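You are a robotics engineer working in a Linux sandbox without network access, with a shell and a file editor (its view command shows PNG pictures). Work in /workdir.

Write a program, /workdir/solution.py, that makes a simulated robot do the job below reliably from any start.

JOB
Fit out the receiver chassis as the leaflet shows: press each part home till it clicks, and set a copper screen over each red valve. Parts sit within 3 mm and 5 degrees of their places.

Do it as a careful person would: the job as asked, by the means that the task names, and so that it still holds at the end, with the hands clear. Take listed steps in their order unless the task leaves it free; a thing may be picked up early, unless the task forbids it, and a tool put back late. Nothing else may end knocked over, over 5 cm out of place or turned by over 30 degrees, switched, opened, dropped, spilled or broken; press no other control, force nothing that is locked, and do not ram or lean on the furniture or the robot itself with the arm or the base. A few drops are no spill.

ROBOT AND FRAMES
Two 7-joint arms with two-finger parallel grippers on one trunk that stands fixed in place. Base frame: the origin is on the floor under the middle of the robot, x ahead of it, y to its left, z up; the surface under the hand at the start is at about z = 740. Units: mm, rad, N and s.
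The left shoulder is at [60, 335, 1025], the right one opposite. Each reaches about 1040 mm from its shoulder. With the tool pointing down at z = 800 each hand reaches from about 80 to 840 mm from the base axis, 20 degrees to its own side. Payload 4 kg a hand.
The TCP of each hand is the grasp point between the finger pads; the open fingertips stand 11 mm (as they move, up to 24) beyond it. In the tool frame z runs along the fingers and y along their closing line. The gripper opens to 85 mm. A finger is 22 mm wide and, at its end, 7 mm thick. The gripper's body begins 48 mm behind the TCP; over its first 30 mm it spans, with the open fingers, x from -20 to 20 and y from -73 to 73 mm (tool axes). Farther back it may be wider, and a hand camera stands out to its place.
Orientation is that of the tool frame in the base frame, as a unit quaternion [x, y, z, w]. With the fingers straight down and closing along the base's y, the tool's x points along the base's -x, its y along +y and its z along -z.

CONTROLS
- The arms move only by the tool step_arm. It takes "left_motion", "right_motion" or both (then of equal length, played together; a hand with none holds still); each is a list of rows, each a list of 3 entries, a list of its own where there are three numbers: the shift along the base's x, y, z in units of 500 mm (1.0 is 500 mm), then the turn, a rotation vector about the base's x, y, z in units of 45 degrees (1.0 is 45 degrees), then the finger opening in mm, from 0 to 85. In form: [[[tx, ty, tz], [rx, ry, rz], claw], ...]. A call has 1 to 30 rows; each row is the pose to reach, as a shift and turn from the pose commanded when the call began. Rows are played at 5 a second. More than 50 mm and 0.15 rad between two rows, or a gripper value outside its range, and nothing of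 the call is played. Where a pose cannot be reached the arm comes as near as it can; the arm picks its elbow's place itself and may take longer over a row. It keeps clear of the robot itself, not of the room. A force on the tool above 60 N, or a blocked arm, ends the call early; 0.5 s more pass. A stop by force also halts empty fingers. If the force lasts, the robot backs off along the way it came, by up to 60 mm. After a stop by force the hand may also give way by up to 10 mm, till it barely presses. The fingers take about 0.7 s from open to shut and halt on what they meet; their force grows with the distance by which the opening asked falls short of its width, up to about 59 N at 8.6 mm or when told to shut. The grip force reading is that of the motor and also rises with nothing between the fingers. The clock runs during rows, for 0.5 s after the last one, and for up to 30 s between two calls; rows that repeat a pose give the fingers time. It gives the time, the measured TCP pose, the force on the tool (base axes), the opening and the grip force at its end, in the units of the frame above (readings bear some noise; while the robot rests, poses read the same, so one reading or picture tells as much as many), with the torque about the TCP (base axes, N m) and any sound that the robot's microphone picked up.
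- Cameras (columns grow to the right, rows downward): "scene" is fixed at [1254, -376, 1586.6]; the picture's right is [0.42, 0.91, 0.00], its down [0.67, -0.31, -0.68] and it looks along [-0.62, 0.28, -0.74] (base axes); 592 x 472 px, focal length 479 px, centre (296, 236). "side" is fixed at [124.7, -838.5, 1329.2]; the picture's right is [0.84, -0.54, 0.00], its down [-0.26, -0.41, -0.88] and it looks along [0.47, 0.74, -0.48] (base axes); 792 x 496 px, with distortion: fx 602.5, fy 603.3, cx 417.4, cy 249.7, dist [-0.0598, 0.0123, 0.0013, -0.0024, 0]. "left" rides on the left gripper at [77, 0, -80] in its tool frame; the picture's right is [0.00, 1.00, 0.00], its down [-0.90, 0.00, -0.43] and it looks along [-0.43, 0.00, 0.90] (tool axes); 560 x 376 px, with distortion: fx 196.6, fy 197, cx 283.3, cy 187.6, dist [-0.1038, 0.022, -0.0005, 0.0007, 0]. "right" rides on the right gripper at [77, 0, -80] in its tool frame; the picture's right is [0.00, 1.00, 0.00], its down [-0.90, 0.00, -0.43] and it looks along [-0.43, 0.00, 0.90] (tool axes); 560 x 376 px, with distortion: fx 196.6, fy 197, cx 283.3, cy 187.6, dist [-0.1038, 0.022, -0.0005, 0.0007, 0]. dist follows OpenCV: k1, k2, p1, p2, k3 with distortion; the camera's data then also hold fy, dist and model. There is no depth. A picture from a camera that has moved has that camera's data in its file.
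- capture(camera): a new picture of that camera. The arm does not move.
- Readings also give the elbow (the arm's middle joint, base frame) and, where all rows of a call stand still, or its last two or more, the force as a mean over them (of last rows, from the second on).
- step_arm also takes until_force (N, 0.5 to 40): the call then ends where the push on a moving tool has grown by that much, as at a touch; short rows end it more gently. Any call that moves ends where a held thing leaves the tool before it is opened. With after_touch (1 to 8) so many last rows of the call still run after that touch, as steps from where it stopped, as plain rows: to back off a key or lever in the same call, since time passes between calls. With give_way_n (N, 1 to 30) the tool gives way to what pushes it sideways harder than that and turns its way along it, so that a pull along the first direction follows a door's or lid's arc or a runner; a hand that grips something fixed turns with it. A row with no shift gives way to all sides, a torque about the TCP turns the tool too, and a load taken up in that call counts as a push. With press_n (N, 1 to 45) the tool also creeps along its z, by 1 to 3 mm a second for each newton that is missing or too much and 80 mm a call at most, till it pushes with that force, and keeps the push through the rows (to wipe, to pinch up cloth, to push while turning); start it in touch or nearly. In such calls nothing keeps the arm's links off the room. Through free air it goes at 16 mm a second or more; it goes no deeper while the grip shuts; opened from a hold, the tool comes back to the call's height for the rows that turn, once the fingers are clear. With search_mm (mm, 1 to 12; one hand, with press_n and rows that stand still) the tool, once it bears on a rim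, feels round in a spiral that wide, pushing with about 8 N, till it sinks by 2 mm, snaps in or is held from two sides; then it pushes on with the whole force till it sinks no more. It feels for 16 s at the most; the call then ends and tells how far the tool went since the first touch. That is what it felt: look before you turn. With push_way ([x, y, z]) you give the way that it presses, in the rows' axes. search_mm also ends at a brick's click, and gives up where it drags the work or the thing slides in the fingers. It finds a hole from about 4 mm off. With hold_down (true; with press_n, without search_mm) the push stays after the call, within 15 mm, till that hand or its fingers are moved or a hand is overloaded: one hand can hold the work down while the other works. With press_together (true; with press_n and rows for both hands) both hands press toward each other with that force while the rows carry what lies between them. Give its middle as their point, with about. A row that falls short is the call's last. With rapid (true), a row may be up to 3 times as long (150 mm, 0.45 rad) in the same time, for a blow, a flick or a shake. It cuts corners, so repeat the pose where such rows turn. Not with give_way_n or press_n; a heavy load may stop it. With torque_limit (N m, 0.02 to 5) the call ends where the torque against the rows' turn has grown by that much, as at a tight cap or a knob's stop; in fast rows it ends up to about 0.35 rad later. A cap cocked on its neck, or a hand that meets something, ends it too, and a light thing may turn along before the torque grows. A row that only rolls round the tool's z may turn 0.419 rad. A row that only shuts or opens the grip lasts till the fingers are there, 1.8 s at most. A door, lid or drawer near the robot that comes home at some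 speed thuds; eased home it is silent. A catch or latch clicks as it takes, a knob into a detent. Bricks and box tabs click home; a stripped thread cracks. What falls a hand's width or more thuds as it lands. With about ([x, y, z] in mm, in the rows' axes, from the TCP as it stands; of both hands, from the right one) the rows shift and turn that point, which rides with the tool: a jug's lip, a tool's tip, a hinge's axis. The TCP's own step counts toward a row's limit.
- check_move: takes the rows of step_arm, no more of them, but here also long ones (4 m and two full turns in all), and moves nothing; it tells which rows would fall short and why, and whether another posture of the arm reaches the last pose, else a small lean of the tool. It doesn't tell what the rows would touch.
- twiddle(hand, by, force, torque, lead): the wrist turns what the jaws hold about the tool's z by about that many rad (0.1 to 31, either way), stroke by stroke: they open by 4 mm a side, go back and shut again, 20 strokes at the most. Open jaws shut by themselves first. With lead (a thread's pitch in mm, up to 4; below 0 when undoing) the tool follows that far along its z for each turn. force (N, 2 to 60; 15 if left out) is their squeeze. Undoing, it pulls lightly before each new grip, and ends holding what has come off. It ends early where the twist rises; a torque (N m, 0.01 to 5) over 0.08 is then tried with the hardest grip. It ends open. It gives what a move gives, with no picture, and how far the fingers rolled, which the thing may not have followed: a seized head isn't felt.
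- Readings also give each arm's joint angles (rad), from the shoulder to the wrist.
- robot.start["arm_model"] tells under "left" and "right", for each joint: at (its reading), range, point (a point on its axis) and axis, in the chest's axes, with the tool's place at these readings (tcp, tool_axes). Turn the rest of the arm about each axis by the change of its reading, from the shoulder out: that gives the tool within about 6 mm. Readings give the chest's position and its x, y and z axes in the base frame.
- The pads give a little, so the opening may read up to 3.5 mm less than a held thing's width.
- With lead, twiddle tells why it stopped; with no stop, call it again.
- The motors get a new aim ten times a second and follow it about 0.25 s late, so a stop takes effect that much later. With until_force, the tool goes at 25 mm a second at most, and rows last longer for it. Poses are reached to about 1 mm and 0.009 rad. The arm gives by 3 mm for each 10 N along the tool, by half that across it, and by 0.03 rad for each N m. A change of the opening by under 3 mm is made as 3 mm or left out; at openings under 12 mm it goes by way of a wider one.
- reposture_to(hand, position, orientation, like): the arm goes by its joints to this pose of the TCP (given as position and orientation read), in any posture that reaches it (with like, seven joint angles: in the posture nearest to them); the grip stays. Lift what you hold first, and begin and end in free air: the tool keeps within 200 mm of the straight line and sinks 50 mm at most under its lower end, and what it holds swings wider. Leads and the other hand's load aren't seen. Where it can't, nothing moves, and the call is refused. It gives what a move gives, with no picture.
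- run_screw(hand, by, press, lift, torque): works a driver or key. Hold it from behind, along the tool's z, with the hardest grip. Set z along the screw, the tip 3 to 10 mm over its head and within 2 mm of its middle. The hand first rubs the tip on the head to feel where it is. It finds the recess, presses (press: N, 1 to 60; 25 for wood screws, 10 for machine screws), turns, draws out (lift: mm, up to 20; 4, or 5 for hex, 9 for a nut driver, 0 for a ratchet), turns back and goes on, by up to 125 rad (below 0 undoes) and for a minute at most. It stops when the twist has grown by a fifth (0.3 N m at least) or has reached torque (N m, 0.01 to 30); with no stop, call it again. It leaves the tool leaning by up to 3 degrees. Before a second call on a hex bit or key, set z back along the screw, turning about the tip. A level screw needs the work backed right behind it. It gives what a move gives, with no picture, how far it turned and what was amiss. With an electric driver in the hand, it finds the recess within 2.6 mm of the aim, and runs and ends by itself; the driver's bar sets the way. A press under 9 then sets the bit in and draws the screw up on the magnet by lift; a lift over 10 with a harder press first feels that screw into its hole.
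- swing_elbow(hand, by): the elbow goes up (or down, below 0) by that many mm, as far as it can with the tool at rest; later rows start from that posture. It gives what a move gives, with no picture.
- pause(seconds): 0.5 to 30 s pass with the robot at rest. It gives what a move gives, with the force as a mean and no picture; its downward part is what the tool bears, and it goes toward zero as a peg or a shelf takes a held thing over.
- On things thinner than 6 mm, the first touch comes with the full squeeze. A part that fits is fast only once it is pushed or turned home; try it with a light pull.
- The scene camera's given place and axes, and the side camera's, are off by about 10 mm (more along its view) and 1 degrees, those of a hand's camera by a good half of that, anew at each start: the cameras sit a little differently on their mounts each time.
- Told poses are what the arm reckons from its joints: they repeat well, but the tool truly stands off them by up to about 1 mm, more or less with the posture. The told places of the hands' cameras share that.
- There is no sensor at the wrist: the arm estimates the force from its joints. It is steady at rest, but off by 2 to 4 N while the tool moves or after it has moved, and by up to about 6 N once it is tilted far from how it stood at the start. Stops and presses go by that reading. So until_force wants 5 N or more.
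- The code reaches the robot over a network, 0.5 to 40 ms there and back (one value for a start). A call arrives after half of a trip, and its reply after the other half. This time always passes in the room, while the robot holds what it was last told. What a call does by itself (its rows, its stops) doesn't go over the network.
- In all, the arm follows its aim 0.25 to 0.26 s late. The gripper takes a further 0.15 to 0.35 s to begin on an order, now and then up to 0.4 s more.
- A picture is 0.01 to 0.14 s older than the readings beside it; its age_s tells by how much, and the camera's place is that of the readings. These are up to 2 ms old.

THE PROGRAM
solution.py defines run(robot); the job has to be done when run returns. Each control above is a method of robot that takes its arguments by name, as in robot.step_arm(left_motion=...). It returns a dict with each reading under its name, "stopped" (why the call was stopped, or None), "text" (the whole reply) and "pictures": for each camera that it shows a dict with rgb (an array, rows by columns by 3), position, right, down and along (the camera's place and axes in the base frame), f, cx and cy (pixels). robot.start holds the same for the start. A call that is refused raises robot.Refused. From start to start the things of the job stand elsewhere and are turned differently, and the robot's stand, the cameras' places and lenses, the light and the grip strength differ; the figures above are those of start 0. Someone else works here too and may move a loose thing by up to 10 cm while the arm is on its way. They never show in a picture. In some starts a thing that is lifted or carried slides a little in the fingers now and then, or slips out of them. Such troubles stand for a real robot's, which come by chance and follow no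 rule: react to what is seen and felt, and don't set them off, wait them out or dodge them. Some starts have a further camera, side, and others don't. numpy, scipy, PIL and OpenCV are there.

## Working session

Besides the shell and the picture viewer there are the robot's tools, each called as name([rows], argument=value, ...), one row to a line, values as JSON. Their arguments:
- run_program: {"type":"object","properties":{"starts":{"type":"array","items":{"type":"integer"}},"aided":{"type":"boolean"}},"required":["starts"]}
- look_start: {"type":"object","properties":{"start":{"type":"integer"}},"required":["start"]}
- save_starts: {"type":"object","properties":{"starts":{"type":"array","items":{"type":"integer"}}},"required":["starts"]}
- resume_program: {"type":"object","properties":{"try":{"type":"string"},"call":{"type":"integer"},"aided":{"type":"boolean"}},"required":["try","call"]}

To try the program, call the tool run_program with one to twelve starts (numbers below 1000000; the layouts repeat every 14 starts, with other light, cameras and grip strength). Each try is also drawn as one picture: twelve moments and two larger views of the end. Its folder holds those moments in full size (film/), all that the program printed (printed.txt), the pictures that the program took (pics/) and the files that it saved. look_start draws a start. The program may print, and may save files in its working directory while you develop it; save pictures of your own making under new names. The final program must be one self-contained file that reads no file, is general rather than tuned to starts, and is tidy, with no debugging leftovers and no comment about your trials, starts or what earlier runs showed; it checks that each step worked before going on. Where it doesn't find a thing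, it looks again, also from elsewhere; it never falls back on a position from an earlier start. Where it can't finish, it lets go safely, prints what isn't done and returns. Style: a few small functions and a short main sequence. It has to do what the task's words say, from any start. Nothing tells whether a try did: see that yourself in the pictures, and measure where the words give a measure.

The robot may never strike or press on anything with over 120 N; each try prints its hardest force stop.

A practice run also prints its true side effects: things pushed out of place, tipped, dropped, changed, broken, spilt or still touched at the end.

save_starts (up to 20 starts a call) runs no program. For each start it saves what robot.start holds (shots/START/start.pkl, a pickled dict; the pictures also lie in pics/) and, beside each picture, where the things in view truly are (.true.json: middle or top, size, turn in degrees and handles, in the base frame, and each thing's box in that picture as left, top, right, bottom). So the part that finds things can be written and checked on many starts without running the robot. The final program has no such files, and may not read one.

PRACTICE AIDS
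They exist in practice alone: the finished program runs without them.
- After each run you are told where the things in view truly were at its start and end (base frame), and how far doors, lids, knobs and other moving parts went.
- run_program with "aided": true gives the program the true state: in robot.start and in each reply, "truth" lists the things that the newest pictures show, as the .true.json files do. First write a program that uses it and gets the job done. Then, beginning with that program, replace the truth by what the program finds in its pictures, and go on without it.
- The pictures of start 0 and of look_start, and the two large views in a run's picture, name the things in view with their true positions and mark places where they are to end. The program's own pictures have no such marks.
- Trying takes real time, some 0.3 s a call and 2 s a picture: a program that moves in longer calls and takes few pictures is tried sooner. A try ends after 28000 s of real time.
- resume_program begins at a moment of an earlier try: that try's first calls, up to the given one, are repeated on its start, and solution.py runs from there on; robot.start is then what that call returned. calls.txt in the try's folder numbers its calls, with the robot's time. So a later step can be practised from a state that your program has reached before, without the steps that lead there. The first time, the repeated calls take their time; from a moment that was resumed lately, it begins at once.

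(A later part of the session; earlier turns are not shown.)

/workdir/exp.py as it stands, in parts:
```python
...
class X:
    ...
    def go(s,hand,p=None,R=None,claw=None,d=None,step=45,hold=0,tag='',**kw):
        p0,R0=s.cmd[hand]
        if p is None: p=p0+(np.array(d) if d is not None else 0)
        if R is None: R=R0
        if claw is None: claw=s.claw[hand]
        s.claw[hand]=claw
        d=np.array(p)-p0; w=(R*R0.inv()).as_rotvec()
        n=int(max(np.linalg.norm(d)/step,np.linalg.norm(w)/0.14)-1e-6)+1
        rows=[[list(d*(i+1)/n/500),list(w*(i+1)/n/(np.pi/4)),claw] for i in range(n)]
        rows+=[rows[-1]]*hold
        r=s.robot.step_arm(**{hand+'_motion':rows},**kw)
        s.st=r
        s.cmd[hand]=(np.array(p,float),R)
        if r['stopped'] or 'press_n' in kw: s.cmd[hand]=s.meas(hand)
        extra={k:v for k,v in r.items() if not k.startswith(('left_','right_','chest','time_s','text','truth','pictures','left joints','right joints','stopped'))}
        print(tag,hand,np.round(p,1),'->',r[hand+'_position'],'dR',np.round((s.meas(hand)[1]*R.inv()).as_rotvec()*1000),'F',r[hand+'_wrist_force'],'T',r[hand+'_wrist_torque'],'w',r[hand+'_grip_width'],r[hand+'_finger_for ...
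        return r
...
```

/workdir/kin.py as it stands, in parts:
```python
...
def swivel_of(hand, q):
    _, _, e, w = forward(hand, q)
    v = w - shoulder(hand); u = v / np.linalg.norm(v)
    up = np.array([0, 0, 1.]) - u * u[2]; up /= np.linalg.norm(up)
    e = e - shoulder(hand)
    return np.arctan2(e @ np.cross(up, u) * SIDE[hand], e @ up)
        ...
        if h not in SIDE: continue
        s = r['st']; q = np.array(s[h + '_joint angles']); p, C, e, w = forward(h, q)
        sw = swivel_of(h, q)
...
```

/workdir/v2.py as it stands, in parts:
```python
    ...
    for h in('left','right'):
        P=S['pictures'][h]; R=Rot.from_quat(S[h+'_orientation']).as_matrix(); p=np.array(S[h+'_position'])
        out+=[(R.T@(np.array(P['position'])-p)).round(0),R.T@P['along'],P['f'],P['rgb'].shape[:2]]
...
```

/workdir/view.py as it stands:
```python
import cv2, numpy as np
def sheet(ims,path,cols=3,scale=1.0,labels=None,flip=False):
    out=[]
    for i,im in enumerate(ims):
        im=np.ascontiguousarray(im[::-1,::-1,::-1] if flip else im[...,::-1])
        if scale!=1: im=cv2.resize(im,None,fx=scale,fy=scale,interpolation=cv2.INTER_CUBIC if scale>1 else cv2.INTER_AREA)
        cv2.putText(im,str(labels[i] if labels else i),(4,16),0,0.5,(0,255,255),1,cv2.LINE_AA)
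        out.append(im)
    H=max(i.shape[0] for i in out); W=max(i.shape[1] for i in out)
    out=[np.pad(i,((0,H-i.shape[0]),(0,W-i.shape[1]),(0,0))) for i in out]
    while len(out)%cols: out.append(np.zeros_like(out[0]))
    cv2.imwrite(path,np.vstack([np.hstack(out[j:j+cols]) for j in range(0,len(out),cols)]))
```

```bash
cd /workdir; cat fit0.py; cat fit1.py; cat meas0.py; cat m2.py; ls tmp
```

```text
import pickle, cv2, numpy as np
from view import sheet
from cam0 import *
from scipy.optimize import least_squares
from scipy.ndimage import map_coordinates, gaussian_filter
L=pickle.load(open('runs/004_start0/log.pkl','rb'))
C=[r for r in L if r['tag']=='cal']
V=[View(r['pic']) for r in C]; H=[0 if r['hand']=='right' else 1 for r in C]
# sockets: x,y,kind
S=np.array([[0,160],[0,96],[0,-32],[0,-160],[70,32],[70,-160],[-70,160],[0,32],[0,-96],[70,-32],[70,-96]],float)
kind=[0]*7+[1]*2+[2]*2
th=np.arange(24)/24*2*np.pi+0.1
def edges(S,dims,pose,campos,sel=None):
    # dims: ro,ri,h (x3 kinds)
    c,s=np.cos(pose[2]),np.sin(pose[2]); R=np.array([[c,-s,0],[s,c,0],[0,0,1]]); o=np.array([pose[0],pose[1],pose[3]])
    cam=(campos-o)@R
    P=[];N=[];
    for (x,y),k in zip(S,kind):
        ro,ri,h=dims[k]
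        if k==2: continue
        if k==1:
            t=np.linspace(-0.7,0.7,6)
            n=np.repeat([[1,0],[0,1],[-1,0],[0,-1]],6,0).astype(float); d=n+np.tile(t,4)[:,None]*np.c_[-n[:,1],n[:,0]]
        else: n=d=np.c_[np.cos(th),np.sin(th)]
        for r,sg in((ro,1),(ri,-1)):
            p=np.array([x,y])+r*d; m=sg*n
            facing=((cam[:2]-p)*m).sum(1)>0
            P.append(np.c_[p,np.where(facing,0,h)]); N.append(np.c_[m,0*m[:,0]])
    P=np.vstack(P);N=np.vstack(N)
    return P@R.T+o,N@R.T
def feat(v):
    f=v.rgb.astype(np.float32); return f[...,2]+f[...,1]*0.5-1.0*f[...,0]
for v in V: v.F=gaussian_filter(feat(v),0.5)
def measure(v,P,N,k):
    uv=v.proj(P); T=np.cross(N,[0,0,1]); t=v.proj(P+0.1*T)-uv; n=np.c_[-t[:,1],t[:,0]]; n/=np.linalg.norm(n,axis=1)[:,None]
    n*=np.sign(((v.proj(P+0.1*N)-uv)*n).sum(1))[:,None]
    s=np.arange(-k-1,k+1.01,0.5)
    q=uv[:,None]+s[None,:,None]*n[:,None]
    f=map_coordinates(v.F,[q[...,1],q[...,0]],order=1,cval=np.nan)
    g=f[:,2:]-f[:,:-2]; g=np.nan_to_num(g)
    i=np.clip(g.argmax(1),1,g.shape[1]-2); a=np.arange(len(i))
    g0,g1,g2=g[a,i-1],g[a,i],g[a,i+1]
    d=s[1:-1][i]+0.5*np.clip(0.5*(g0-g2)/np.minimum(g0-2*g1+g2,-1e-6),-1,1)
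    ok=(g1>5)&(g1>=g0)&(g1>=g2)
    return uv+d[:,None]*n,n,ok
def unpack(x):
    return x[:12].reshape(2,6)*[1,1,1,.01,.01,.01],x[12:16]*[1,1,.01,1],x[16:22].reshape(2,3),x[22:40].reshape(9,2)
x=np.r_[np.zeros(12),640,-50,0,776,19,14,8,20.5,17,8,np.zeros(18)]
# coarse per-view offsets
offs=[]
for v in V:
    best=None
    for dx in np.arange(-14,15,2.):
        for dy in np.arange(-14,15,2.):
            P,N=edges(S,[[17,16,8],[19,18,8],[0,0,0]],[640+dx,-50+dy,0,776],v.p)
            P[:,2]=780
            uv=v.proj(P); f=map_coordinates(v.F,[uv[:,1],uv[:,0]],order=1,cval=30)
            sc=np.clip(f,0,40).mean()
            if best is None or sc<best[0]: best=(sc,dx,dy)
    offs.append(best[1:])
print(offs)
def model(x,v,h,off=(0,0)):
    corr,pose,dims,dS=unpack(x); v.set(corr[h]); S2=S.copy(); S2[:9]+=dS
    return edges(S2,list(dims)+[[0,0,0]],pose+[off[0],off[1],0,0],v.p0)
for it,k in enumerate([3,3,2,2,1.5,1.5]):
    M=[measure(v,*model(x,v,h,o if it==0 else(0,0)),k) for v,h,o in zip(V,H,offs)]
    def res(x):
        r=[]
        for v,h,(q,n,ok) in zip(V,H,M):
            P,N=model(x,v,h); r.append(((v.proj(P)-q)*n).sum(1)[ok])
        dS=unpack(x)[3]
        return np.r_[np.concatenate(r),dS.ravel()*(10 if it<2 else 0.1),dS.mean(0)*30,(dS[:,0]*S[:9,1]).mean()]
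    x=least_squares(res,x,loss='soft_l1',f_scale=0.4).x
    r=res(x); print(it,len(r),np.median(abs(r)),np.round(x[:22],2))
print(np.round(S[:9]+unpack(x)[3],2))
# per-view residual pose
for v,h,(q,n,ok) in zip(V,H,M):
    P,N=model(x,v,h); c=unpack(x)[0][h]
    def r2(d):
        return ((v.proj(P+d[:3]+np.cross(d[3:]*.01,P-[640,-50,780]))-q)*n).sum(1)[ok]
    s=least_squares(r2,np.zeros(6),loss='soft_l1',f_scale=0.4); print(h,ok.sum(),np.round(s.x,2),round(np.median(abs(s.fun)),3))
pickle.dump(unpack(x),open('tmp/cal0.pkl','wb'))
ims=[]
for i in (0,2,4,6,10,16):
    v=V[i]; P,N=model(x,v,H[i]); im=cv2.resize(v.rgb,None,fx=3,fy=3,interpolation=cv2.INTER_CUBIC)
    for u in v.proj(P): cv2.circle(im,tuple(np.round((u+.5)*3-.5).astype(int)),1,(0,255,0),-1)
    ims.append(im[150:800,350:1300])
sheet(ims,'tmp/a.png',2)
import pickle, cv2, numpy as np
np.set_printoptions(suppress=True,linewidth=200)
src=open('fit0.py').read().split('def unpack')[0]
exec(src)
corr,pose,dims,dS=pickle.load(open('tmp/cal0.pkl','rb'))
S=np.array([[0,150],[0,90],[0,-30],[0,-150],[66,30],[66,-150],[-66,150],[0,30],[0,-90],[66,-30],[66,-90]],float)
# params: corr 12, pose 4, dims 6, rows 2, intr 3, per-arm offset 6, pitch
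x=np.r_[(corr/[1,1,1,.01,.01,.01]).ravel(),641,-49.6,-0.4,785.5,dims.ravel(),66,66,0,0,0,np.zeros(6),60]
def model(x,v,h):
    v.set(x[:12].reshape(2,6)[h]*[1,1,1,.01,.01,.01]); S2=S.copy(); S2[:,0]=np.where(S[:,0]>0,x[22],np.where(S[:,0]<0,-x[23],0)); S2[:,1]*=x[33]/60
    v.c=np.array([v.pic['cx'],v.pic['cy']])+x[24:26]; v.f=np.array([v.pic['f'],v.pic['fy']])+x[26]
    P,N=edges(S2,list(x[16:22].reshape(2,3))+[[0,0,0]],x[12:16]*[1,1,.01,1],v.p0)
    sg=1 if h else -1
    return P+sg*(x[27:30]+np.cross(x[30:33]*.01,P-[640,-50,785])),N
for it,k in enumerate([2,1.5,1.5]):
    M=[measure(v,*model(x,v,h),k) for v,h in zip(V,H)]
    def res(x):
        r=[]
        for v,h,(q,n,ok) in zip(V,H,M):
            P,N=model(x,v,h); r.append(((v.proj(P)-q)*n).sum(1)[ok])
        return np.r_[np.concatenate(r),x[27:33]*.3,(x[33]-60)*(1000 if it==2 else 0)]
    x=least_squares(res,x,loss='soft_l1',f_scale=0.4,max_nfev=8).x
    r=res(x); print(it,len(r),np.median(abs(r)),np.round(x[:12],2),np.round(x[12:24],2),np.round(x[24:],2))
pickle.dump(x,open('tmp/cal1.pkl','wb'))
import pickle, cv2, numpy as np
from view import sheet
from cam0 import *
L=pickle.load(open('runs/004_start0/log.pkl','rb'))
x=pickle.load(open('tmp/cal1.pkl','rb'))
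def mk(r):
    h=0 if r['hand']=='right' else 1
    v=View(r['pic'],x[:12].reshape(2,6)[h]*[1,1,1,.01,.01,.01]); v.c=v.c+x[24:26]; v.f=v.f+x[26]
    v.p=v.p-(1 if h else -1)*x[27:30]
    return v
V=[mk(r) for r in L if r['tag']=='cal']
PV=[mk(r) for r in L if r['tag']=='part']
def grid(v,x0,x1,y0,y1,z,res,step=10,o=(0,0)):
    im=v.ortho(x0+o[0],x1+o[0],y0+o[1],y1+o[1],z,res)
    g=im.copy()
    for a in range(int(np.ceil(x0/step))*step,x1,step):
        cv2.line(g,(0,round((x1-a)/res)),(im.shape[1],round((x1-a)/res)),(255,255,0)); cv2.putText(im,str(a),(0,round((x1-a)/res)),0,0.35,(255,255,0))
    for a in range(int(np.ceil(y0/step))*step,y1,step):
        cv2.line(g,(round((y1-a)/res),0),(round((y1-a)/res),im.shape[0]),(255,255,0)); cv2.putText(im,str(a),(round((y1-a)/res),im.shape[0]-3),0,0.35,(255,255,0))
    return cv2.addWeighted(im,.75,g,.25,0)
if __name__=='__main__':
    o=(641.4,-50)
    sheet([grid(V[i],-110,-45,-190,190,z,0.2,o=o) for i,z in((0,787),(9,787),(11,787),(2,787),(10,784.5))],'tmp/a.png',1)
from meas0 import *
def cut(v,c,ang,half=(55,25),res=0.15,step=5):
    a=np.radians(ang); u=np.array([np.cos(a),np.sin(a),0]); c=np.array(c,float)
    d=c-v.p; w=np.cross(u,d); w/=np.linalg.norm(w)
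    A,B=np.meshgrid(np.arange(-half[0],half[0],res),np.arange(-half[1],half[1],res))
    uv=v.proj(c+A[...,None]*u+B[...,None]*w).astype(np.float32)
    im=cv2.remap(v.rgb,uv[...,0],uv[...,1],cv2.INTER_CUBIC); g=im.copy()
    for t in range(-half[0]//step*step,half[0],step):
        cv2.line(g,(round((t+half[0])/res),0),(round((t+half[0])/res),im.shape[0]),(0,255,255)); 
        if t%10==0: cv2.putText(im,str(t),(round((t+half[0])/res),im.shape[0]-3),0,0.35,(0,0,255))
    for t in range(-half[1]//step*step,half[1],step):
        cv2.line(g,(0,round((t+half[1])/res)),(im.shape[1],round((t+half[1])/res)),(0,255,255)); cv2.putText(im,str(t),(0,round((t+half[1])/res)),0,0.35,(0,0,255))
    return cv2.addWeighted(im,.8,g,.2,0)
if __name__=='__main__':
  sheet([cut(PV[3],(534,-353,763.5),-11),cut(PV[1],(534,-353,763.5),-11),cut(PV[2],(585,-462,763.5),-12),cut(PV[9],(661,476,755.5),-52),
       cut(PV[8],(570,367,763),87),cut(PV[10],(731,169,763),-32),cut(PV[10],(682,275,763.5),35),cut(PV[3],(477,-201,755),-70),
       cut(PV[0],(620,-302,756),-90),cut(PV[4],(783,-290,750),-70),],'tmp/a.png',2)
a.png
b.png
cal0.pkl
cal1.pkl
scene0.png
side0.png
side1.png
side2.png
```

```bash
cd /workdir; cat > v1.py <<'E'
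import pickle,numpy as np
from view import sheet
L=pickle.load(open('runs/004_start0/log.pkl','rb'))
idx=[2,8,10,11,14,15,27,28,30]
sheet([L[i]['pic']['rgb'] for i in idx],'tmp/a.png',3,1.1,[f"{i} {L[i]['tag']}" for i in idx])
E
python v1.py
```

```text
(no output)
```

View /workdir/tmp/a.png

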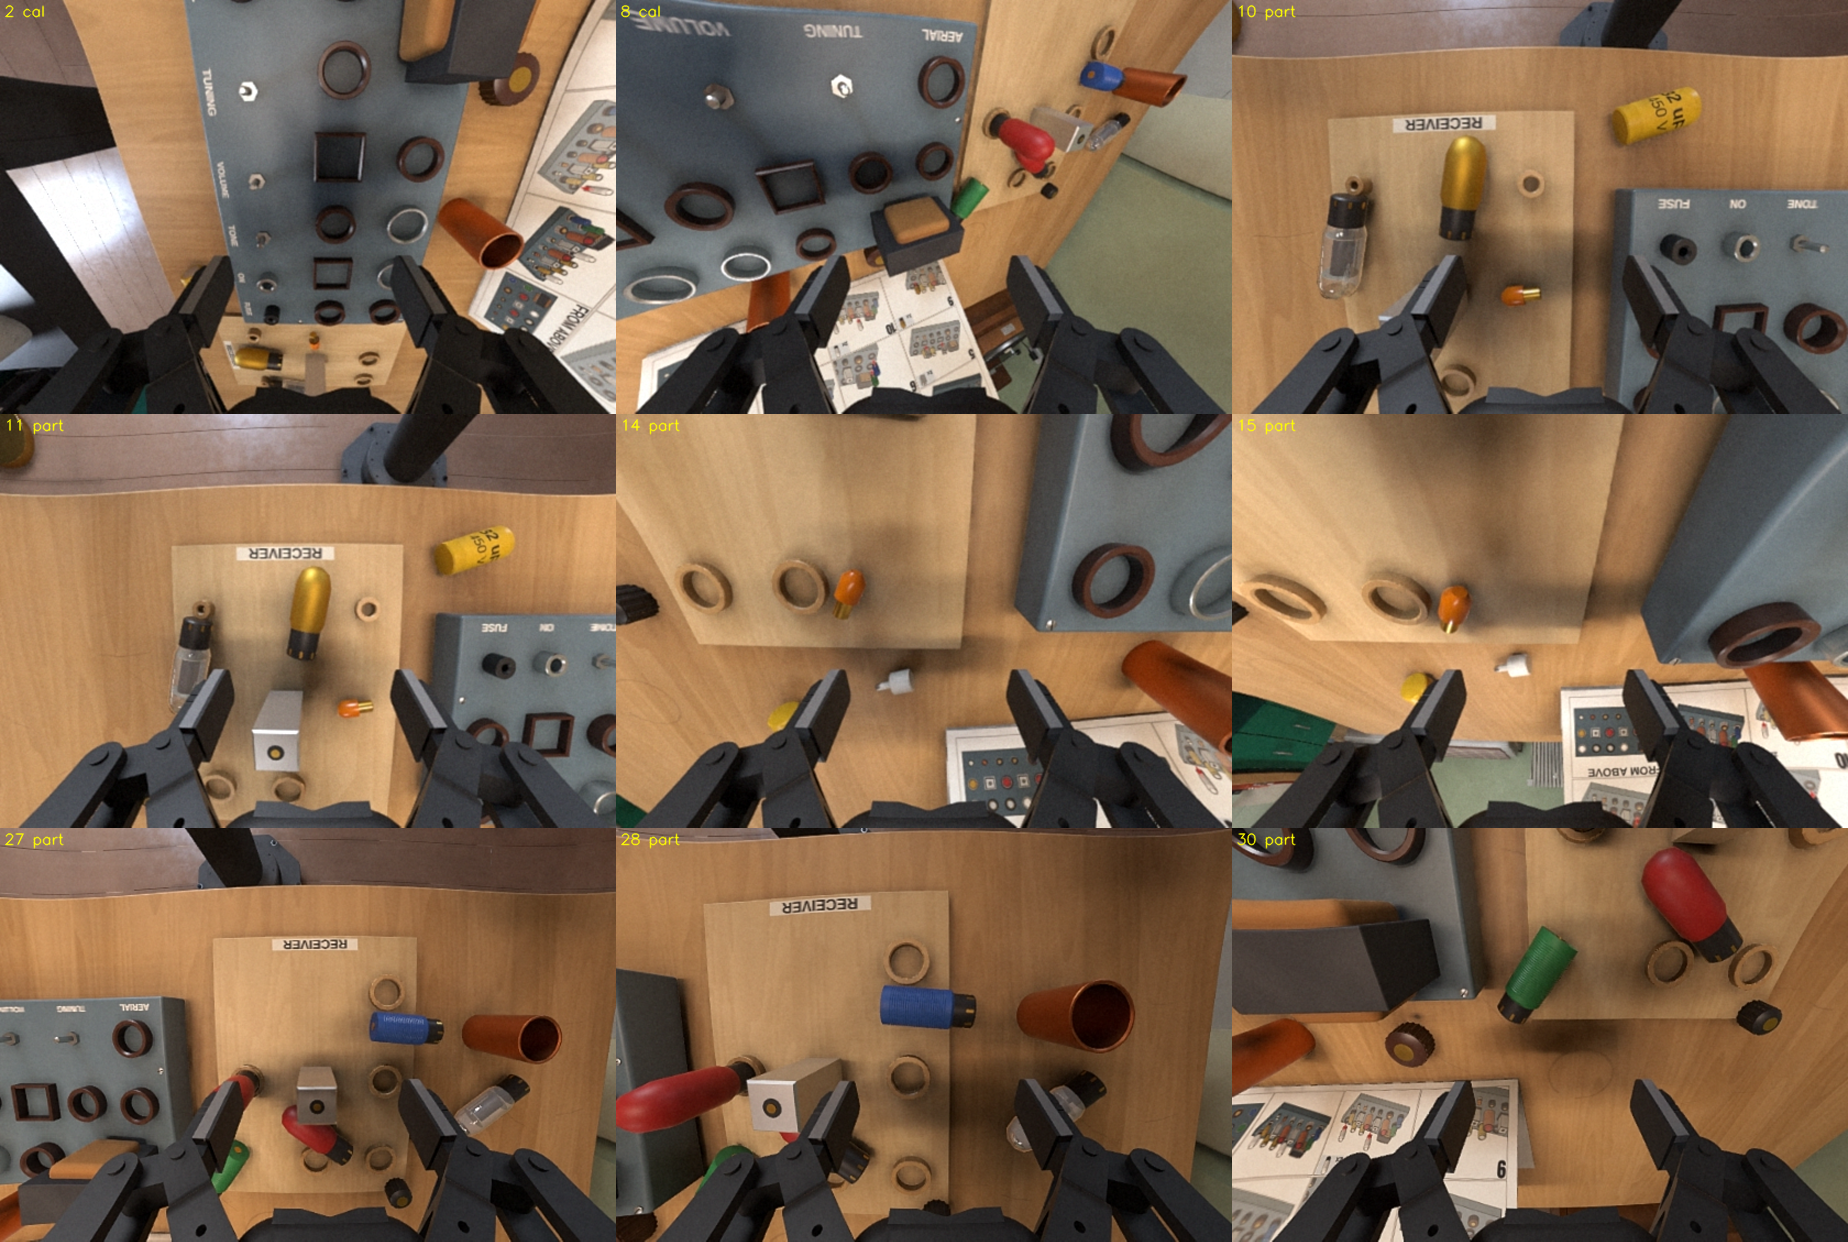

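```bash
cd /workdir; mkdir -p src; cat > src/a_geometry.py <<'E'
import cv2
import numpy as np
from scipy.optimize import least_squares
from scipy.spatial.transform import Rotation

# ---------------------------------------------------------------- geometry

UP = np.array([0., 0., 1.])
TABLE = 740.


def norm(v):
    return np.linalg.norm(v, axis=-1)


def unit(v):
    return v / (norm(v)[..., None] + 1e-12)


def pose(p=(0, 0, 0), R=np.eye(3)):
    """Homogeneous matrices from positions and rotation matrices, one or many."""
    p, R = np.asarray(p, float), np.asarray(R, float)
    T = np.zeros(np.broadcast_shapes(p.shape[:-1], R.shape[:-2]) + (4, 4))
    T[..., :3, :3], T[..., :3, 3], T[..., 3, 3] = R, p, 1
    return T


def turn(vector):
    vector = np.asarray(vector, float)
    return Rotation.from_rotvec(vector.reshape(-1, 3)).as_matrix().reshape(vector.shape + (3,))


def turn_y(angle):
    return turn(np.multiply.outer(angle, [0, 1, 0]))


def turn_z(angle):
    return turn(np.multiply.outer(angle, UP))


def axes(z, x):
    """Rotation with the given z axis and its x axis as near to x as can be."""
    z = unit(np.asarray(z, float))
    y = unit(np.cross(z, x))
    return np.stack([np.cross(y, z), y, np.broadcast_to(z, y.shape)], -1)


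def inv(T):
    return np.linalg.inv(T)


def apply(T, points):
    return np.asarray(points) @ np.swapaxes(T[..., :3, :3], -1, -2) + T[..., None, :3, 3]


def point(T, p):
    return T[..., :3, :3] @ np.asarray(p, float) + T[..., :3, 3]


def raised(T, height):
    return pose(np.multiply.outer(height, UP)) @ T


def heading(v):
    return np.arctan2(v[..., 1], v[..., 0])


def level(angle):
    return np.stack([np.cos(angle), np.sin(angle), np.zeros_like(angle)], -1)


def angle_between(a, b):
    return np.arccos(np.clip((unit(a) * unit(b)).sum(-1), -1, 1))


def grid(*values):
    return np.stack(np.meshgrid(*values, indexing='ij'), -1).reshape(-1, len(values)).astype(float)


# -------------------------------------------------------------- kinematics

SIDE = {'left': 1, 'right': -1}
JOINT_SIGN = {'left': np.array([-1, 1, 1, 1, 1, 1, 1]), 'right': np.array([1, 1, -1, 1, -1, 1, -1])}
UPPER_ARM, FOREARM, HAND = 420.6, 314.4, 309.3
JOINT_LOW = np.array([-3.05, 0.1, -3.05, 0.1, -3.05, 0.15, -3.05])
JOINT_HIGH = np.array([3.05, 2.2, 3.05, 2.53, 3.05, 2.04, 3.05])
HALF_TURN = np.diag([-1., -1., 1.])


def shoulder(hand):
    return np.array([60., 330. * SIDE[hand], 1025.])


def forward(hand, joints):
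    """Tool poses for joint angles."""
    a = np.moveaxis(joints * JOINT_SIGN[hand], -1, 0)
    upper = turn_z(a[0]) @ turn_y(a[1])
    fore = upper @ turn_z(a[2]) @ turn_y(a[3])
    tool = fore @ turn_z(a[4]) @ turn_y(a[5]) @ turn_z(a[6]) @ HALF_TURN
    wrist = upper @ [0, 11.8 * SIDE[hand], UPPER_ARM] + fore @ [0, -12.7 * SIDE[hand], FOREARM]
    return pose(shoulder(hand) + wrist + tool[..., 2] * HAND, tool)


def inverse(hand, T, swivel):
    """Approximate joint angles for tool poses; swivel lowers the elbow outward."""
    reach = point(T, [0, 0, -HAND]) - shoulder(hand)
    bend = np.arccos(np.clip((norm(reach) ** 2 - UPPER_ARM ** 2 - FOREARM ** 2) / (2 * UPPER_ARM * FOREARM), -1, 1))
    rise = np.arctan2(FOREARM * np.sin(bend), UPPER_ARM + FOREARM * np.cos(bend))
    upper = axes(reach, -UP) @ turn_z(-swivel * SIDE[hand]) @ turn_y(-rise)
    wrist = np.swapaxes(upper @ turn_y(bend), -1, -2) @ T[..., :3, :3] @ HALF_TURN

    def euler(M):
        return [heading(M[..., 2]), np.arccos(np.clip(M[..., 2, 2], -1, 1)), np.arctan2(M[..., 2, 1], -M[..., 2, 0])]
    return np.stack(np.broadcast_arrays(*euler(upper), bend, *euler(wrist)), -1) * JOINT_SIGN[hand]


def polish(hand, T, joints):
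    """Exact joint angles next to approximate ones."""
    for _ in range(4):
        tried = forward(hand, joints + np.r_[np.zeros((1, 7)), np.eye(7) * 1e-4])
        miss = np.c_[(tried[:, :3, 3] - T[:3, 3]) / 300, Rotation.from_matrix(tried[:, :3, :3] @ T[:3, :3].T).as_rotvec()]
        joints = joints - np.linalg.pinv((miss[1:] - miss[0]).T * 1e4, 0.01) @ miss[0]
    return joints


def joint_room(joints):
    """Radians left to the nearest joint limit or singular posture."""
    return np.minimum(joints - JOINT_LOW, JOINT_HIGH - joints).min(-1)
E
cat > t1.py <<'E'
import sys; sys.path.insert(0,'src')
from a_geometry import *
import pickle,kin,time
np.set_printoptions(suppress=True,precision=3,linewidth=200)
L=pickle.load(open('runs/004_start0/log.pkl','rb'))
for r in L[:31:2]:
    h=r['hand']; s=r['st']; q=np.array(s[h+'_joint angles'])
    T=pose(s[h+'_position'],Rotation.from_quat(s[h+'_orientation']).as_matrix())
    q1=inverse(h,T,np.array(kin.swivel_of(h,q))); q2=polish(h,T,q1)
    P=r['pic']; C=pose(P['position'],np.array([P['right'],P['down'],P['along']]).T); M=inv(T)@C
    print(h,np.abs(q1-q).max().round(3),np.abs(q2-q).max().round(3),np.abs(forward(h,q2)-T).max().round(3),M[:3,3],M[:3,2],M[:3,0])
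t=time.time(); q=inverse('left',np.repeat(T[None],3000,0)[:,None],np.array([0,.4,.8,1.2])); print(q.shape,time.time()-t)
E
python t1.py
```

```text
right 0.081 0.073 0.0 [ 77.401   0.051 -80.3  ] [-0.429  0.002  0.903] [ 0.002  1.    -0.001]
right 0.081 0.077 0.0 [ 77.175  -0.609 -80.417] [-0.43   0.001  0.903] [ 0.001  1.    -0.001]
right 0.086 0.085 0.0 [ 76.3    -0.439 -80.501] [-0.43   0.     0.903] [0.001 1.    0.   ]
right 0.068 0.06 0.0 [ 77.145   0.175 -80.482] [-0.43   0.001  0.903] [ 0.001  1.    -0.001]
right 0.061 0.054 0.0 [ 77.371   0.56  -80.242] [-0.431  0.     0.903] [-0.  1. -0.]
right 0.065 0.057 0.0 [ 77.666   0.41  -80.46 ] [-0.431  0.002  0.903] [-0.     1.    -0.002]
right 0.085 0.079 0.0 [ 77.41    0.67  -80.339] [-0.43  -0.     0.903] [0.001 1.    0.001]
right 0.109 0.105 0.0 [ 77.422   0.132 -80.392] [-0.431  0.002  0.902] [ 0.001  1.    -0.002]
right 0.057 0.048 0.0 [ 77.066   0.161 -80.65 ] [-0.429  0.001  0.903] [-0.001  1.    -0.001]
left 0.083 0.08 0.0 [ 76.635   0.041 -79.983] [-0.43   0.002  0.903] [-0.     1.    -0.002]
left 0.087 0.086 0.0 [ 76.917  -0.324 -80.084] [-0.432 -0.     0.902] [-0.  1.  0.]
left 0.086 0.084 0.0 [ 76.961  -0.178 -80.127] [-0.431  0.002  0.902] [ 0.001  1.    -0.001]
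left 0.072 0.066 0.0 [ 76.843   0.179 -79.975] [-0.429  0.001  0.903] [-0.     1.    -0.001]
left 0.152 0.148 0.0 [ 77.09    0.147 -80.044] [-0.43   0.001  0.903] [ 0.001  1.    -0.001]
left 0.084 0.079 0.0 [ 76.922   0.408 -79.88 ] [-0.429  0.     0.903] [ 0.  1. -0.]
left 0.13 0.127 0.0 [ 76.711   0.013 -79.988] [-0.429  0.     0.903] [0. 1. 0.]
(3000, 4, 7) 0.042912960052490234
```

```bash
cd /workdir; cat > src/b_camera.py <<'E'
from a_geometry import *
from scipy.ndimage import map_coordinates

# ------------------------------------------------------------------ pictures


class View:
    """One picture with the place of its camera."""

    def __init__(self, picture, correction=np.eye(4)):
        self.rgb = picture['rgb'].astype(np.float32)
        frame = axes(picture['along'], picture['right'])
        self.told = pose(picture['position'], frame)
        self.pose = self.told @ correction
        self.focal = np.array([picture['f'], picture.get('fy', picture['f'])])
        self.centre = np.array([picture['cx'], picture['cy']]) - 0.5
        self.dist = picture.get('dist', np.zeros(5))
        self.size = np.array(self.rgb.shape[1::-1])
        self.clear = np.ones(self.rgb.shape[:2], np.uint8)

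    @property
    def eye(self):
        return self.pose[:3, 3]

    def project(self, points):
        local = (points - self.eye) @ self.pose[:3, :3]
        depth = np.maximum(local[..., 2], 0.2 * norm(local))
        x, y = local[..., 0] / depth, local[..., 1] / depth
        k1, k2, p1, p2, k3 = self.dist
        r2 = x * x + y * y
        gain = 1 + r2 * (k1 + r2 * (k2 + r2 * k3))
        return np.stack([x * gain + 2 * p1 * x * y + p2 * (r2 + 2 * x * x),
                         y * gain + 2 * p2 * x * y + p1 * (r2 + 2 * y * y)], -1) * self.focal + self.centre

    def lookup(self, image, pixels):
        """Nearest values of an image; 0 outside it and where the gripper is in the way."""
        at = np.rint(pixels).astype(int)
        u, v = np.clip(at[..., 0], 0, self.size[0] - 1), np.clip(at[..., 1], 0, self.size[1] - 1)
        return image[v, u] * ((u == at[..., 0]) & (v == at[..., 1]) & (self.clear[v, u] > 0))

    def shows(self, points):
        return self.lookup(self.clear, self.project(points)) > 0

    def cover(self, image, points, value, rim=0):
        """Paints the outline of a convex body into an image."""
        hull = cv2.convexHull(np.clip(self.project(points), -4000, 4000).round().astype(np.int32))
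        cv2.fillConvexPoly(image, hull, value)
        if rim:
            cv2.polylines(image, [hull], True, value, 2 * rim)

    def across(self, points, tangents, outward):
        """Pixels of edge points, and the unit normals of those edges in the picture."""
        pixels = self.project(points)
        normals = unit(self.project(points + 0.1 * tangents) - pixels)[:, ::-1] * [1, -1]
        side = ((self.project(points + 0.1 * outward) - pixels) * normals).sum(-1)
        return pixels, normals * np.where(side < 0, -1, 1)[:, None]


def scan(image, pixels, normals, steps):
    """Values of an image along a short line through each pixel."""
    at = pixels[:, None] + steps[:, None] * normals[:, None]
    return map_coordinates(image, [at[..., 1], at[..., 0]], order=1, mode='nearest')


def peaks(response, steps):
    """Place and height of each row's highest value; height 0 where that is no true peak."""
    rows, k = np.arange(len(response)), np.clip(response.argmax(1), 1, len(steps) - 2)
    before, top, after = response[rows, k - 1], response[rows, k], response[rows, k + 1]
    shift = np.clip(0.5 * (before - after) / np.minimum(before - 2 * top + after, -1e-6), -1, 1)
    return steps[k] + shift * (steps[1] - steps[0]), top * (top >= np.maximum(before, after))


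def nudge(x):
    """Small motion from three shifts in mm and three turns in hundredths of a radian."""
    return pose(x[:3], turn(np.asarray(x[3:6]) / 100))
E
cat > src/c_chassis.py <<'E'
from b_camera import *

# ------------------------------------------------------------------- chassis
# Its frame: origin on the top in the middle row, x from the knobs to the back, y to the left.

CHASSIS_TOP = 784.
CHASSIS_MIDDLE, CHASSIS_HALF = np.array([-5., 0., 0.]), np.array([100., 175.])
ROUND_SOCKETS = [(0, 150), (0, 90), (0, -30), (0, -150), (65, 30), (65, -150), (-67, 150)]
SQUARE_SOCKETS = [(0, 30), (0, -90)]


def socket_walls():
    """Points at the foot of the brown sockets' walls, their normals and the walls' heights."""
    circle = level(np.arange(24) * np.pi / 12 + 0.1)
    faces = level(np.repeat(np.arange(4), 6) * np.pi / 2)
    square = faces + np.cross(UP, faces) * np.tile(np.linspace(-0.7, 0.7, 6), 4)[:, None]
    walls = []
    for places, shape, normals, outer, inner, height in ((ROUND_SOCKETS, circle, circle, 17.9, 13.5, 9.),
                                                         (SQUARE_SOCKETS, square, faces, 19.5, 16.35, 6.3)):
        for x, y in places:
            for radius, side in ((outer, 1), (inner, -1)):
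                walls.append(np.c_[[x, y, 0] + radius * shape, side * normals, np.full(24, height)])
    walls = np.vstack(walls)
    return walls[:, :3], walls[:, 3:6], walls[:, 6]


WALL_FOOT, WALL_NORMAL, WALL_HEIGHT = socket_walls()


def on_table(x, y, yaw, z):
    return pose(np.stack(np.broadcast_arrays(x, y, z), -1), turn_z(yaw))


def spot_chassis(views):
    """Rough pose of the blue-grey rectangle with wood around it."""
    cell, xs, ys = 6., np.arange(-150, 1250, 6.), np.arange(-1100, 1100, 6.)
    cells = grid(xs, ys, [CHASSIS_TOP - 10]).reshape(len(xs), len(ys), 3)
    blue, wood = np.zeros((2,) + cells.shape[:2], np.float32)
    for view in views:
        red, green, b = np.moveaxis(np.log(cv2.blur(view.rgb, (3, 3)) + 8), -1, 0)
        pixels = view.project(cells)
        blue += view.lookup(((b - red > -0.05) & (green - red > 0.03) & (green > 3.9) & (green - b < 0.15)) * 1., pixels)
        wood += view.lookup(((b - red < -0.4) & (red > 4.4)) * 1., pixels)
    window = grid(np.arange(-40, 41) * cell, np.arange(-40, 41) * cell, [0]).reshape(81, 81, 3)
    best = (-np.inf,)
    for yaw in np.radians(np.arange(-90, 90, 3)):
        outside = (np.abs(window @ turn_z(yaw))[..., :2] - CHASSIS_HALF).max(-1)
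        inner, border = (outside < 0) * 1., ((outside > 0) & (outside < 45)) * 1.
        score = (np.maximum(cv2.filter2D(blue, -1, inner / inner.sum() - 0.5 * border / border.sum()), 0)
                 * cv2.filter2D(wood, -1, border / border.sum()))
        i, j = np.unravel_index(score.argmax(), score.shape)
        best = max(best, (score[i, j], xs[i], ys[j], yaw))
    return on_table(*best[1:], CHASSIS_TOP) @ pose(-CHASSIS_MIDDLE)


def paint_tone(view):
    """High on the chassis's paint, low on its brown sockets."""
    return cv2.GaussianBlur(view.rgb @ np.float32([-1, 0.5, 1]), (0, 0), 0.5)


def match_sockets(view, guesses):
    """The guess that puts the sockets on dark marks with paint beside them, and its score."""
    tone = np.clip(paint_tone(view), 15, 90)
    up = WALL_HEIGHT[::5, None] * UP
    dark = view.project(apply(guesses, WALL_FOOT[::5] - 2 * WALL_NORMAL[::5] + 0.7 * up))
    light = view.project(apply(guesses, WALL_FOOT[::5] + 6 * WALL_NORMAL[::5] + 0.3 * up))
    dark, light = view.lookup(tone, dark), view.lookup(tone, light)
    score = ((light - dark) * (light > 0) * (dark > 0)).mean(-1)
    return guesses[score.argmax()], score.max()


def around(T, reach, step, yaws):
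    shifts = np.arange(-reach, reach + 0.1, step)
    x, y, yaw = grid(shifts, shifts, np.radians(yaws)).T
    return T @ on_table(x, y, yaw, 0.)


def socket_edges(view, chassis, reach):
    """Socket edges found within reach pixels: chassis points, their pixels and the edges' normals."""
    facing = ((point(inv(chassis), view.eye) - WALL_FOOT) * WALL_NORMAL).sum(-1) > 0
    points = WALL_FOOT + np.where(facing, 0, WALL_HEIGHT)[:, None] * UP
    outward = WALL_NORMAL @ chassis[:3, :3].T
    pixels, normals = view.across(apply(chassis, points), np.cross(outward, UP), outward)
    steps = np.arange(-reach - 1, reach + 1.1, 0.5)
    tone = scan(paint_tone(view), pixels, normals, steps)
    offset, strength = peaks(tone[:, 2:] - tone[:, :-2], steps[1:-1])
    found = (strength > 5) & view.shows(apply(chassis, points))
    return points[found], (pixels + offset[:, None] * normals)[found], normals[found]


def edge_misses(view, T, edges):
    points, pixels, normals = edges
    return ((view.project(apply(T, points)) - pixels) * normals).sum(-1)


def solve(misses, count):
    return least_squares(misses, np.zeros(count), loss='soft_l1', f_scale=0.4, max_nfev=8).x


def fit_sockets(view, chassis):
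    """Pose of the chassis as this one view has it, and the edges that agree with it."""
    for reach in (3, 2, 1.5):
        edges = socket_edges(view, chassis, reach)
        chassis = chassis @ nudge(solve(lambda x: np.r_[edge_misses(view, chassis @ nudge(x), edges), x * 0.1], 6))
    good = np.abs(edge_misses(view, chassis, edges)) < 0.7
    return chassis, [e[good] for e in edges]


def calibrate(sightings, chassis):
    """The camera's offset from its told place, and the chassis pose, from (view, edges) pairs."""
    def placed(x):
        return chassis @ on_table(x[6], x[7], x[8] / 100, 0.)

    def misses(x):
        for view, _ in sightings:
            view.pose = view.told @ nudge(x)
        return np.concatenate([edge_misses(view, placed(x), edges) for view, edges in sightings] + [x * 0.05])
    x = least_squares(misses, np.zeros(9), loss='soft_l1').x
    return nudge(x), placed(x), np.median(np.abs(misses(x)))
E
cat > t2.py <<'E'
import sys; sys.path.insert(0,'src')
from c_chassis import *
import pickle,time,os,json
from view import sheet
np.set_printoptions(suppress=True,precision=1,linewidth=200)
ims=[]
for k in sorted(map(int,os.listdir('shots')),key=lambda k:k%14):
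    S=pickle.load(open(f'shots/{k}/start.pkl','rb'))
    V={c:View(p) for c,p in S['pictures'].items()}
    t=time.time(); out=[]
    for cams in (V,['left','right','scene'],['left','right']):
        C=spot_chassis([V[c] for c in cams]); out+=[np.r_[C[:2,3],np.degrees(heading(C[:3,0]))]]
    t1=time.time()-t
    for h in('left','right'):
        G,s=match_sockets(V[h],around(C,30,3,np.arange(-8,8.1,2))); G2,s2=match_sockets(V[h],around(C@pose(2*CHASSIS_MIDDLE,HALF_TURN),30,3,np.arange(-8,8.1,2)))
        out+=[np.r_[G[:2,3],np.degrees(heading(G[:3,0])),s,s2]]
    print(k%14,k,*out,round(t1/3,2))
E
python t2.py
```

```text
0 14 [622.8 -60.7  15. ] [629.  -61.7   3. ] [623.  -55.7   3. ] [640.3 -42.8   1.   13.4   7.6] [637.8 -52.    1.   17.6  10. ] 2.22
0 0 [629. -74.   0.] [635. -74.   0.] [635.  -55.7   3. ] [646.3 -43.1   1.   16.2  11.4] [643.7 -49.3   1.   22.2  15.4] 2.12
0 28 [641. -50.   0.] [641. -44.   0.] [635. -44.   0.] [644.  -44.    0.   33.9  17.6] [641.  -41.    0.   31.1  21.1] 2.1
1 15 [635.  94.   0.] [635.  94.   0.] [629.  88.   0.] [644.   97.    0.   43.9  22.2] [629.   91.    0.   17.9  10.5] 2.09
1 1 [629. 112.   0.] [629. 106.   0.] [629. 106.   0.] [641.  109.    0.   16.9   8.4] [638.  103.    0.   18.3  10.7] 2.03
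2 2 [629. -50.   0.] [635.  -49.7   3. ] [629.  -43.7   3. ] [644.1 -45.9   1.   16.8   9.7] [635.  -43.4   1.   21.5  14.3] 2.07
2 16 [641. -50.   0.] [641.  -49.5   6. ] [641.  -49.5   6. ] [635.  -50.1   0.   18.3  11.8] [638.  -49.8   0.   22.8  13.6] 2.03
3 3 [671.  -8.   0.] [677.  -2.   0.] [683.  -2.   0.] [704.   -2.    0.   23.4  14.1] [695.   -5.    0.   17.3  10.8] 2.05
3 17 [677.  -8.   0.] [683.  -8.   0.] [677.  -8.   0.] [689.    1.    0.   46.3  25.3] [677.  -14.    0.   16.3   9. ] 2.08
4 50012 [682.9  46.8   9. ] [677.   46.3   3. ] [677.   46.3   3. ] [680.   46.4   1.   12.3   6.3] [679.7  52.4   1.   17.9  11.5] 2.12
4 18 [677.  52.   0.] [683.   52.3   3. ] [677.   46.3   3. ] [704.3  41.7  -1.    9.1   5.4] [691.7  53.    1.   11.7   9.2] 2.08
4 4 [677.  46.   0.] [677.  46.   0.] [677.  46.   0.] [695.   43.    0.   22.4   9. ] [695.   46.    0.   14.7  12.5] 2.16
5 5 [623.  46.   0.] [623.   46.3   3. ] [629.   40.3   3. ] [646.5  50.2   1.   18.9  12. ] [643.7  47.    1.   28.   15.9] 2.05
5 19 [617.   46.3   3. ] [611.   46.3   3. ] [623.   46.3   3. ] [635.   46.9  -1.   16.9  10.7] [634.5  55.9   1.   23.   18.3] 2.14
6 6 [629.   46.3   3. ] [629.   46.3   3. ] [629.   46.5   6. ] [654.1  37.1   0.   17.3  10.5] [643.9  48.1   0.   19.3  14.1] 2.1
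6 20 [629.  40.   0.] [623.   40.5   6. ] [629.   40.5   6. ] [640.   50.7   0.   19.4  15.3] [640.9  41.8   0.   33.3  17.7] 2.06
7 777777 [629.  -61.5   6. ] [629.  -61.7   3. ] [629.  -55.7   3. ] [640.8 -52.1  -1.   20.9  15.5] [634.5 -46.4   1.   27.9  18.5] 2.06
7 21 [623.  -43.5   6. ] [629.  -43.7   3. ] [623.  -43.7   3. ] [631.7 -37.3   1.   12.2   8.6] [632.3 -49.3   1.   21.7  15.3] 2.02
7 1001 [635. -56.   0.] [641.  -55.7   3. ] [635. -44.   0.] [644.  -44.    0.   25.7  13.9] [650.  -50.    0.   17.4  12.6] 2.02
7 7 [629.  -43.5   6. ] [635.  -43.7   3. ] [635.  -43.7   3. ] [637.2 -28.6   1.    9.7   8. ] [643.8 -40.3   1.   26.4  16.7] 2.04
8 8 [635.  52.   0.] [641.  52.   0.] [641.  52.   0.] [647.   55.    0.   29.   18.7] [644.   52.    0.   17.9  10.1] 2.1
8 22 [623.  52.   0.] [623.  52.   0.] [635.  52.   0.] [641.   49.    0.   32.7  18.4] [647.   61.    0.   33.2  19.2] 2.06
9 23 [623. -68.   0.] [623.  -67.5   6. ] [623. -62.   0.] [647.  -59.    0.   18.7  10.7] [626.  -56.    0.    7.6   7.3] 2.05
9 9 [635. -50.   0.] [635.  -55.7   3. ] [641.  -49.5   6. ] [641.6 -55.4   0.   37.3  21.4] [649.9 -48.5   0.   29.4  16.7] 2.05
10 24 [598.9  46.8   9. ] [629.  52.   0.] [629.  52.   0.] [632.   61.    0.    8.    6.5] [638.   52.    0.   14.6   8.4] 2.05
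10 10 [563.   15.7  -3. ] [629.  34.   0.] [629.  40.   0.] [644.   34.    0.   11.5   6.8] [641.   52.    0.    6.7   4.6] 2.01
11 11 [629.  40.   0.] [629.  46.   0.] [629.  40.   0.] [638.   40.    0.   22.6  12.7] [647.   52.    0.   14.1   9.9] 2.05
11 25 [635.  40.   0.] [635.   46.3   3. ] [635.   46.3   3. ] [650.3  41.1   1.   20.2  10.5] [643.4  58.7   1.   12.1   8.6] 2.05
12 54 [411.5 553.5  45. ] [417.5 547.5  45. ] [453.7 468.7 -42. ] [455.5 475.1 -42.    3.4   3.2] [459.5 479.6 -50.    7.    4.7] 2.03
12 26 [423.5 553.5  45. ] [423.7 553.3  42. ] [454.2 492.7  33. ] [439.4 504.6  33.    6.6   7.6] [456.8 505.2  25.    6.2   9.3] 2.0
12 12 [417.5 559.5  45. ] [417.5 559.5  45. ] [417.5 553.5  45. ] [417.5 562.   45.   13.7  10.5] [434.5 566.3  45.   13.7  10. ] 1.97
12 40 [447.5 517.5  45. ] [417.5 559.5  45. ] [417.5 559.5  45. ] [419.7 561.7  45.   24.1  12.7] [411.2 561.7  45.   19.5  12.4] 1.98
13 27 [623.  88.   0.] [629.  94.   0.] [629.  94.   0.] [644.   97.    0.   23.4  13.3] [635.   91.    0.   13.9   7.8] 1.96
13 13 [629. 100.   0.] [635.  94.   0.] [635. 106.   0.] [656.   97.    0.   17.1   9.5] [647.  106.    0.   28.   18.3] 2.0
```

```bash
cd /workdir; cat > src/d_arm.py <<'E'
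from c_chassis import *

# ---------------------------------------------------------------------- arms

CUBE = grid([-1, 1], [-1, 1], [-1, 1])
WRIST_BALLS = np.array([[0, 0, -100, 37], [0, 0, -135, 40], [0, 0, -170, 40], [0, 0, -205, 40], [0, 0, -240, 42],
                        [0, 0, -275, 48], [0, 0, -310, 50], [84, 0, -97, 23], [52, 0, -118, 16], [-42, 0, -105, 20],
                        [57, -38, -157, 20], [57, 0, -157, 20], [57, 38, -157, 20]], float)


def fingertip(opening):
    """How far the fingertips stand beyond the TCP."""
    return np.sqrt(57.5 ** 2 - (opening / 2 - 5.5) ** 2) - 32.8


def gripper_links(opening):
    """The palm and the links of both fingers, each as rows of balls (x, y, z, radius) in the tool frame."""
    y, z = opening / 2, fingertip(opening)
    pad = np.r_[grid([-10.5, 0, 10.5], [y + 0.5, y + 6.5], [z - 0.5], [0.5]),
                grid([-7.5, 0, 7.5], [y + 3.5], z - np.array([5, 12, 20, 30]), [3.5])]
    knuckle, pin = grid([-13, 0, 13], [y + 7.5], [z - 44.5], [7]), grid([-6, 6], [y + 25.5], [z - 51], [8])
    back = np.r_[grid([-5, 5], [y + 9], z - np.array([11, 21, 31]), [4]), grid([-5, 5], [y + 16], [z - 40], [8]), pin]
    outer = np.r_[pin, grid([0], [40 + 0.25 * opening], [-58], [13]), grid([0], [49 + 0.13 * opening], [-80], [14])]
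    inner = np.r_[knuckle, grid([-11, 11], [y / 2 + 10], [z / 2 - 62], [9])]
    fingers = [link * [1, side, 1, 1] for link in (pad, back, outer, inner) for side in (1, -1)]
    return fingers + [grid([-6, 6], [-22, 0, 22], [-68], [21])]


def gripper_balls(opening):
    return np.vstack(gripper_links(opening) + [WRIST_BALLS])


class Arm:
    """One arm with its latest readings, its commanded pose and its camera."""

    def __init__(self, robot, hand):
        self.robot, self.hand = robot, hand
        self.correction, self.mounts = np.eye(4), []
        self.read(robot.start)
        self.aim, self.claw = self.pose, min(self.width, 85.)

    def read(self, reply):
        def value(name):
            return np.array(reply[f'{self.hand}_{name}'], float)
        self.pose = pose(value('position'), Rotation.from_quat(value('orientation')).as_matrix())
        self.joints, self.force, self.width = value('joint angles'), value('wrist_force'), value('grip_width')
        self.stopped, self.heard = reply['stopped'], str(reply.get('heard'))

    def move(self, goal=None, claw=None, step=45., rest=0, **options):
        """A straight move; False if it was stopped."""
        goal = self.aim if goal is None else goal
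        self.claw = self.claw if claw is None else float(claw)
        shift = goal[:3, 3] - self.aim[:3, 3]
        twist = Rotation.from_matrix(goal[:3, :3] @ self.aim[:3, :3].T).as_rotvec()
        count = int(max(min(norm(shift) / step, 29 - rest), norm(shift) / 48, norm(twist) / 0.14)) + 1
        shares = np.minimum(np.arange(1, count + rest + 1) / count, 1)
        rows = [[list(s * shift / 500), list(s * twist * 4 / np.pi), self.claw] for s in shares]
        self.read(self.robot.step_arm(**{self.hand + '_motion': rows}, **options))
        self.aim = self.pose if self.stopped or 'press_n' in options else goal
        return not self.stopped

    def swing(self, joints, goal=None):
        """A move along the straight line in joint space; False if it was stopped or refused."""
        start = self.joints
        count = int((np.abs(joints - start) * [1, 1, 1, 1, 0.7, 0.7, 0.2]).max() / 1.1) + 1
        for k in range(1, count + 1):
            like = start + (joints - start) * k / count
            T = goal if k == count and goal is not None else forward(self.hand, like)
            try:
                self.read(self.robot.reposture_to(hand=self.hand, position=list(T[:3, 3]), like=list(like),
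                                                  orientation=list(Rotation.from_matrix(T[:3, :3]).as_quat())))
            except self.robot.Refused:
                return False
            self.aim = self.pose if self.stopped else T
            if self.stopped:
                return False
        return True

    def look(self):
        """A picture of the hand's camera, with the gripper masked out."""
        view = View(self.robot.capture(camera=self.hand)['pictures'][self.hand], self.correction)
        self.mounts.append(inv(self.pose) @ view.told)
        view.tool = view.told @ inv(np.median(self.mounts, 0))
        for link in gripper_links(float(self.width)):
            corners = (link[:, None, :3] + link[:, None, 3:] * CUBE * 0.85).reshape(-1, 3)
            view.cover(view.clear, apply(view.tool, corners), 0, rim=2)
        return view
E
cat > t3.py <<'E'
import sys; sys.path.insert(0,'src')
from d_arm import *
import pickle,time,os,json
from view import sheet
np.set_printoptions(suppress=True,precision=2,linewidth=200)
L=pickle.load(open('runs/004_start0/log.pkl','rb'))
class Fake:
    def __init__(s,r): s.start=dict(r['st']); s.r=r
    def capture(s,camera): return {'pictures':{camera:s.r['pic']}}
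cor={}
for h in('right','left'):
    C=on_table(650,-40,0.03,784); S=[]
    for r in [r for r in L if r['tag']=='cal' and r['hand']==h][:10:2]:
        v=Arm(Fake(r),h).look(); t=time.time()
        G,s=match_sockets(v,around(C,24,2,[-2,-1,0,1,2])); F,e=fit_sockets(v,G); S.append((v,e))
        print(G[:3,3],s,F[:3,3],len(e[0]),time.time()-t)
    cor[h],C,res=calibrate(S,C); print(cor[h][:3,3],Rotation.from_matrix(cor[h][:3,:3]).as_rotvec()*100,C[:3,3],heading(C[:3,0]),res)
    cor[h+'3'],C,res=calibrate(S[:3],C); print(cor[h+'3'][:3,3],C[:3,3],heading(C[:3,0]),res)
ims=[]
L5=pickle.load(open('runs/005_start0/log.pkl','rb'))
for r in [L[2],L[27]]+[r for r in L+L5 if r['hand'] in SIDE and r['tag'] in('grip','held')][:7]:
    a=Arm(Fake(r),r['hand']); a.correction=cor[r['hand']]; v=a.look()
    im=np.clip((v.rgb/255)**.6*255,0,255).astype(np.uint8); cs,_=cv2.findContours(1-v.clear,cv2.RETR_LIST,cv2.CHAIN_APPROX_NONE); cv2.drawContours(im,cs,-1,(0,255,0),1); ims.append(im)
sheet(ims,'tmp/a.png',3)
E
python t3.py
```

```text
[644.24 -48.18 784.  ] 19.221476 [642.44 -49.09 788.23] 369 0.40671539306640625
[642.3  -50.24 784.  ] 12.36044 [641.16 -51.06 787.93] 288 0.20726275444030762
[638.31 -50.36 784.  ] 22.52681 [638.9  -50.1  787.55] 383 0.13774943351745605
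[642.24 -48.24 784.  ] 19.962858 [639.9  -48.67 787.94] 334 0.1661055088043213
[646.3  -50.12 784.  ] 12.099264 [641.37 -50.38 788.51] 251 0.1432490348815918
[-0.76 -2.73  2.73] [ 0.23 -0.01  0.17] [640.56 -49.3  784.  ] -0.0018648128582672964 0.2570792328918141
[ 3.8  -2.62  2.66] [641.19 -50.61 784.  ] -0.05756674626361874 0.22433010493638278
[646.18 -46.12 784.  ] 12.606354 [643.73 -45.21 786.58] 369 0.13883447647094727
[638.25 -48.36 784.  ] 8.189802 [638.29 -50.02 787.61] 233 0.13760042190551758
[644.54 -58.17 784.  ] 10.5940275 [643.52 -55.55 787.  ] 316 0.13106203079223633
[646.18 -46.12 784.  ] 13.653564 [642.28 -45.58 787.63] 315 0.13872814178466797
[642.12 -44.24 784.  ] 11.674066 [641.45 -45.12 784.36] 318 0.1328587532043457
[-4.31 -2.42  2.4 ] [-0.45 -0.56  1.29] [642.14 -50.68 784.  ] -0.0021154666912910295 0.17580789866683122
[-2.77 -2.25  2.49] [640.01 -51.01 784.  ] -0.020469141072592713 0.1587132966499458
```

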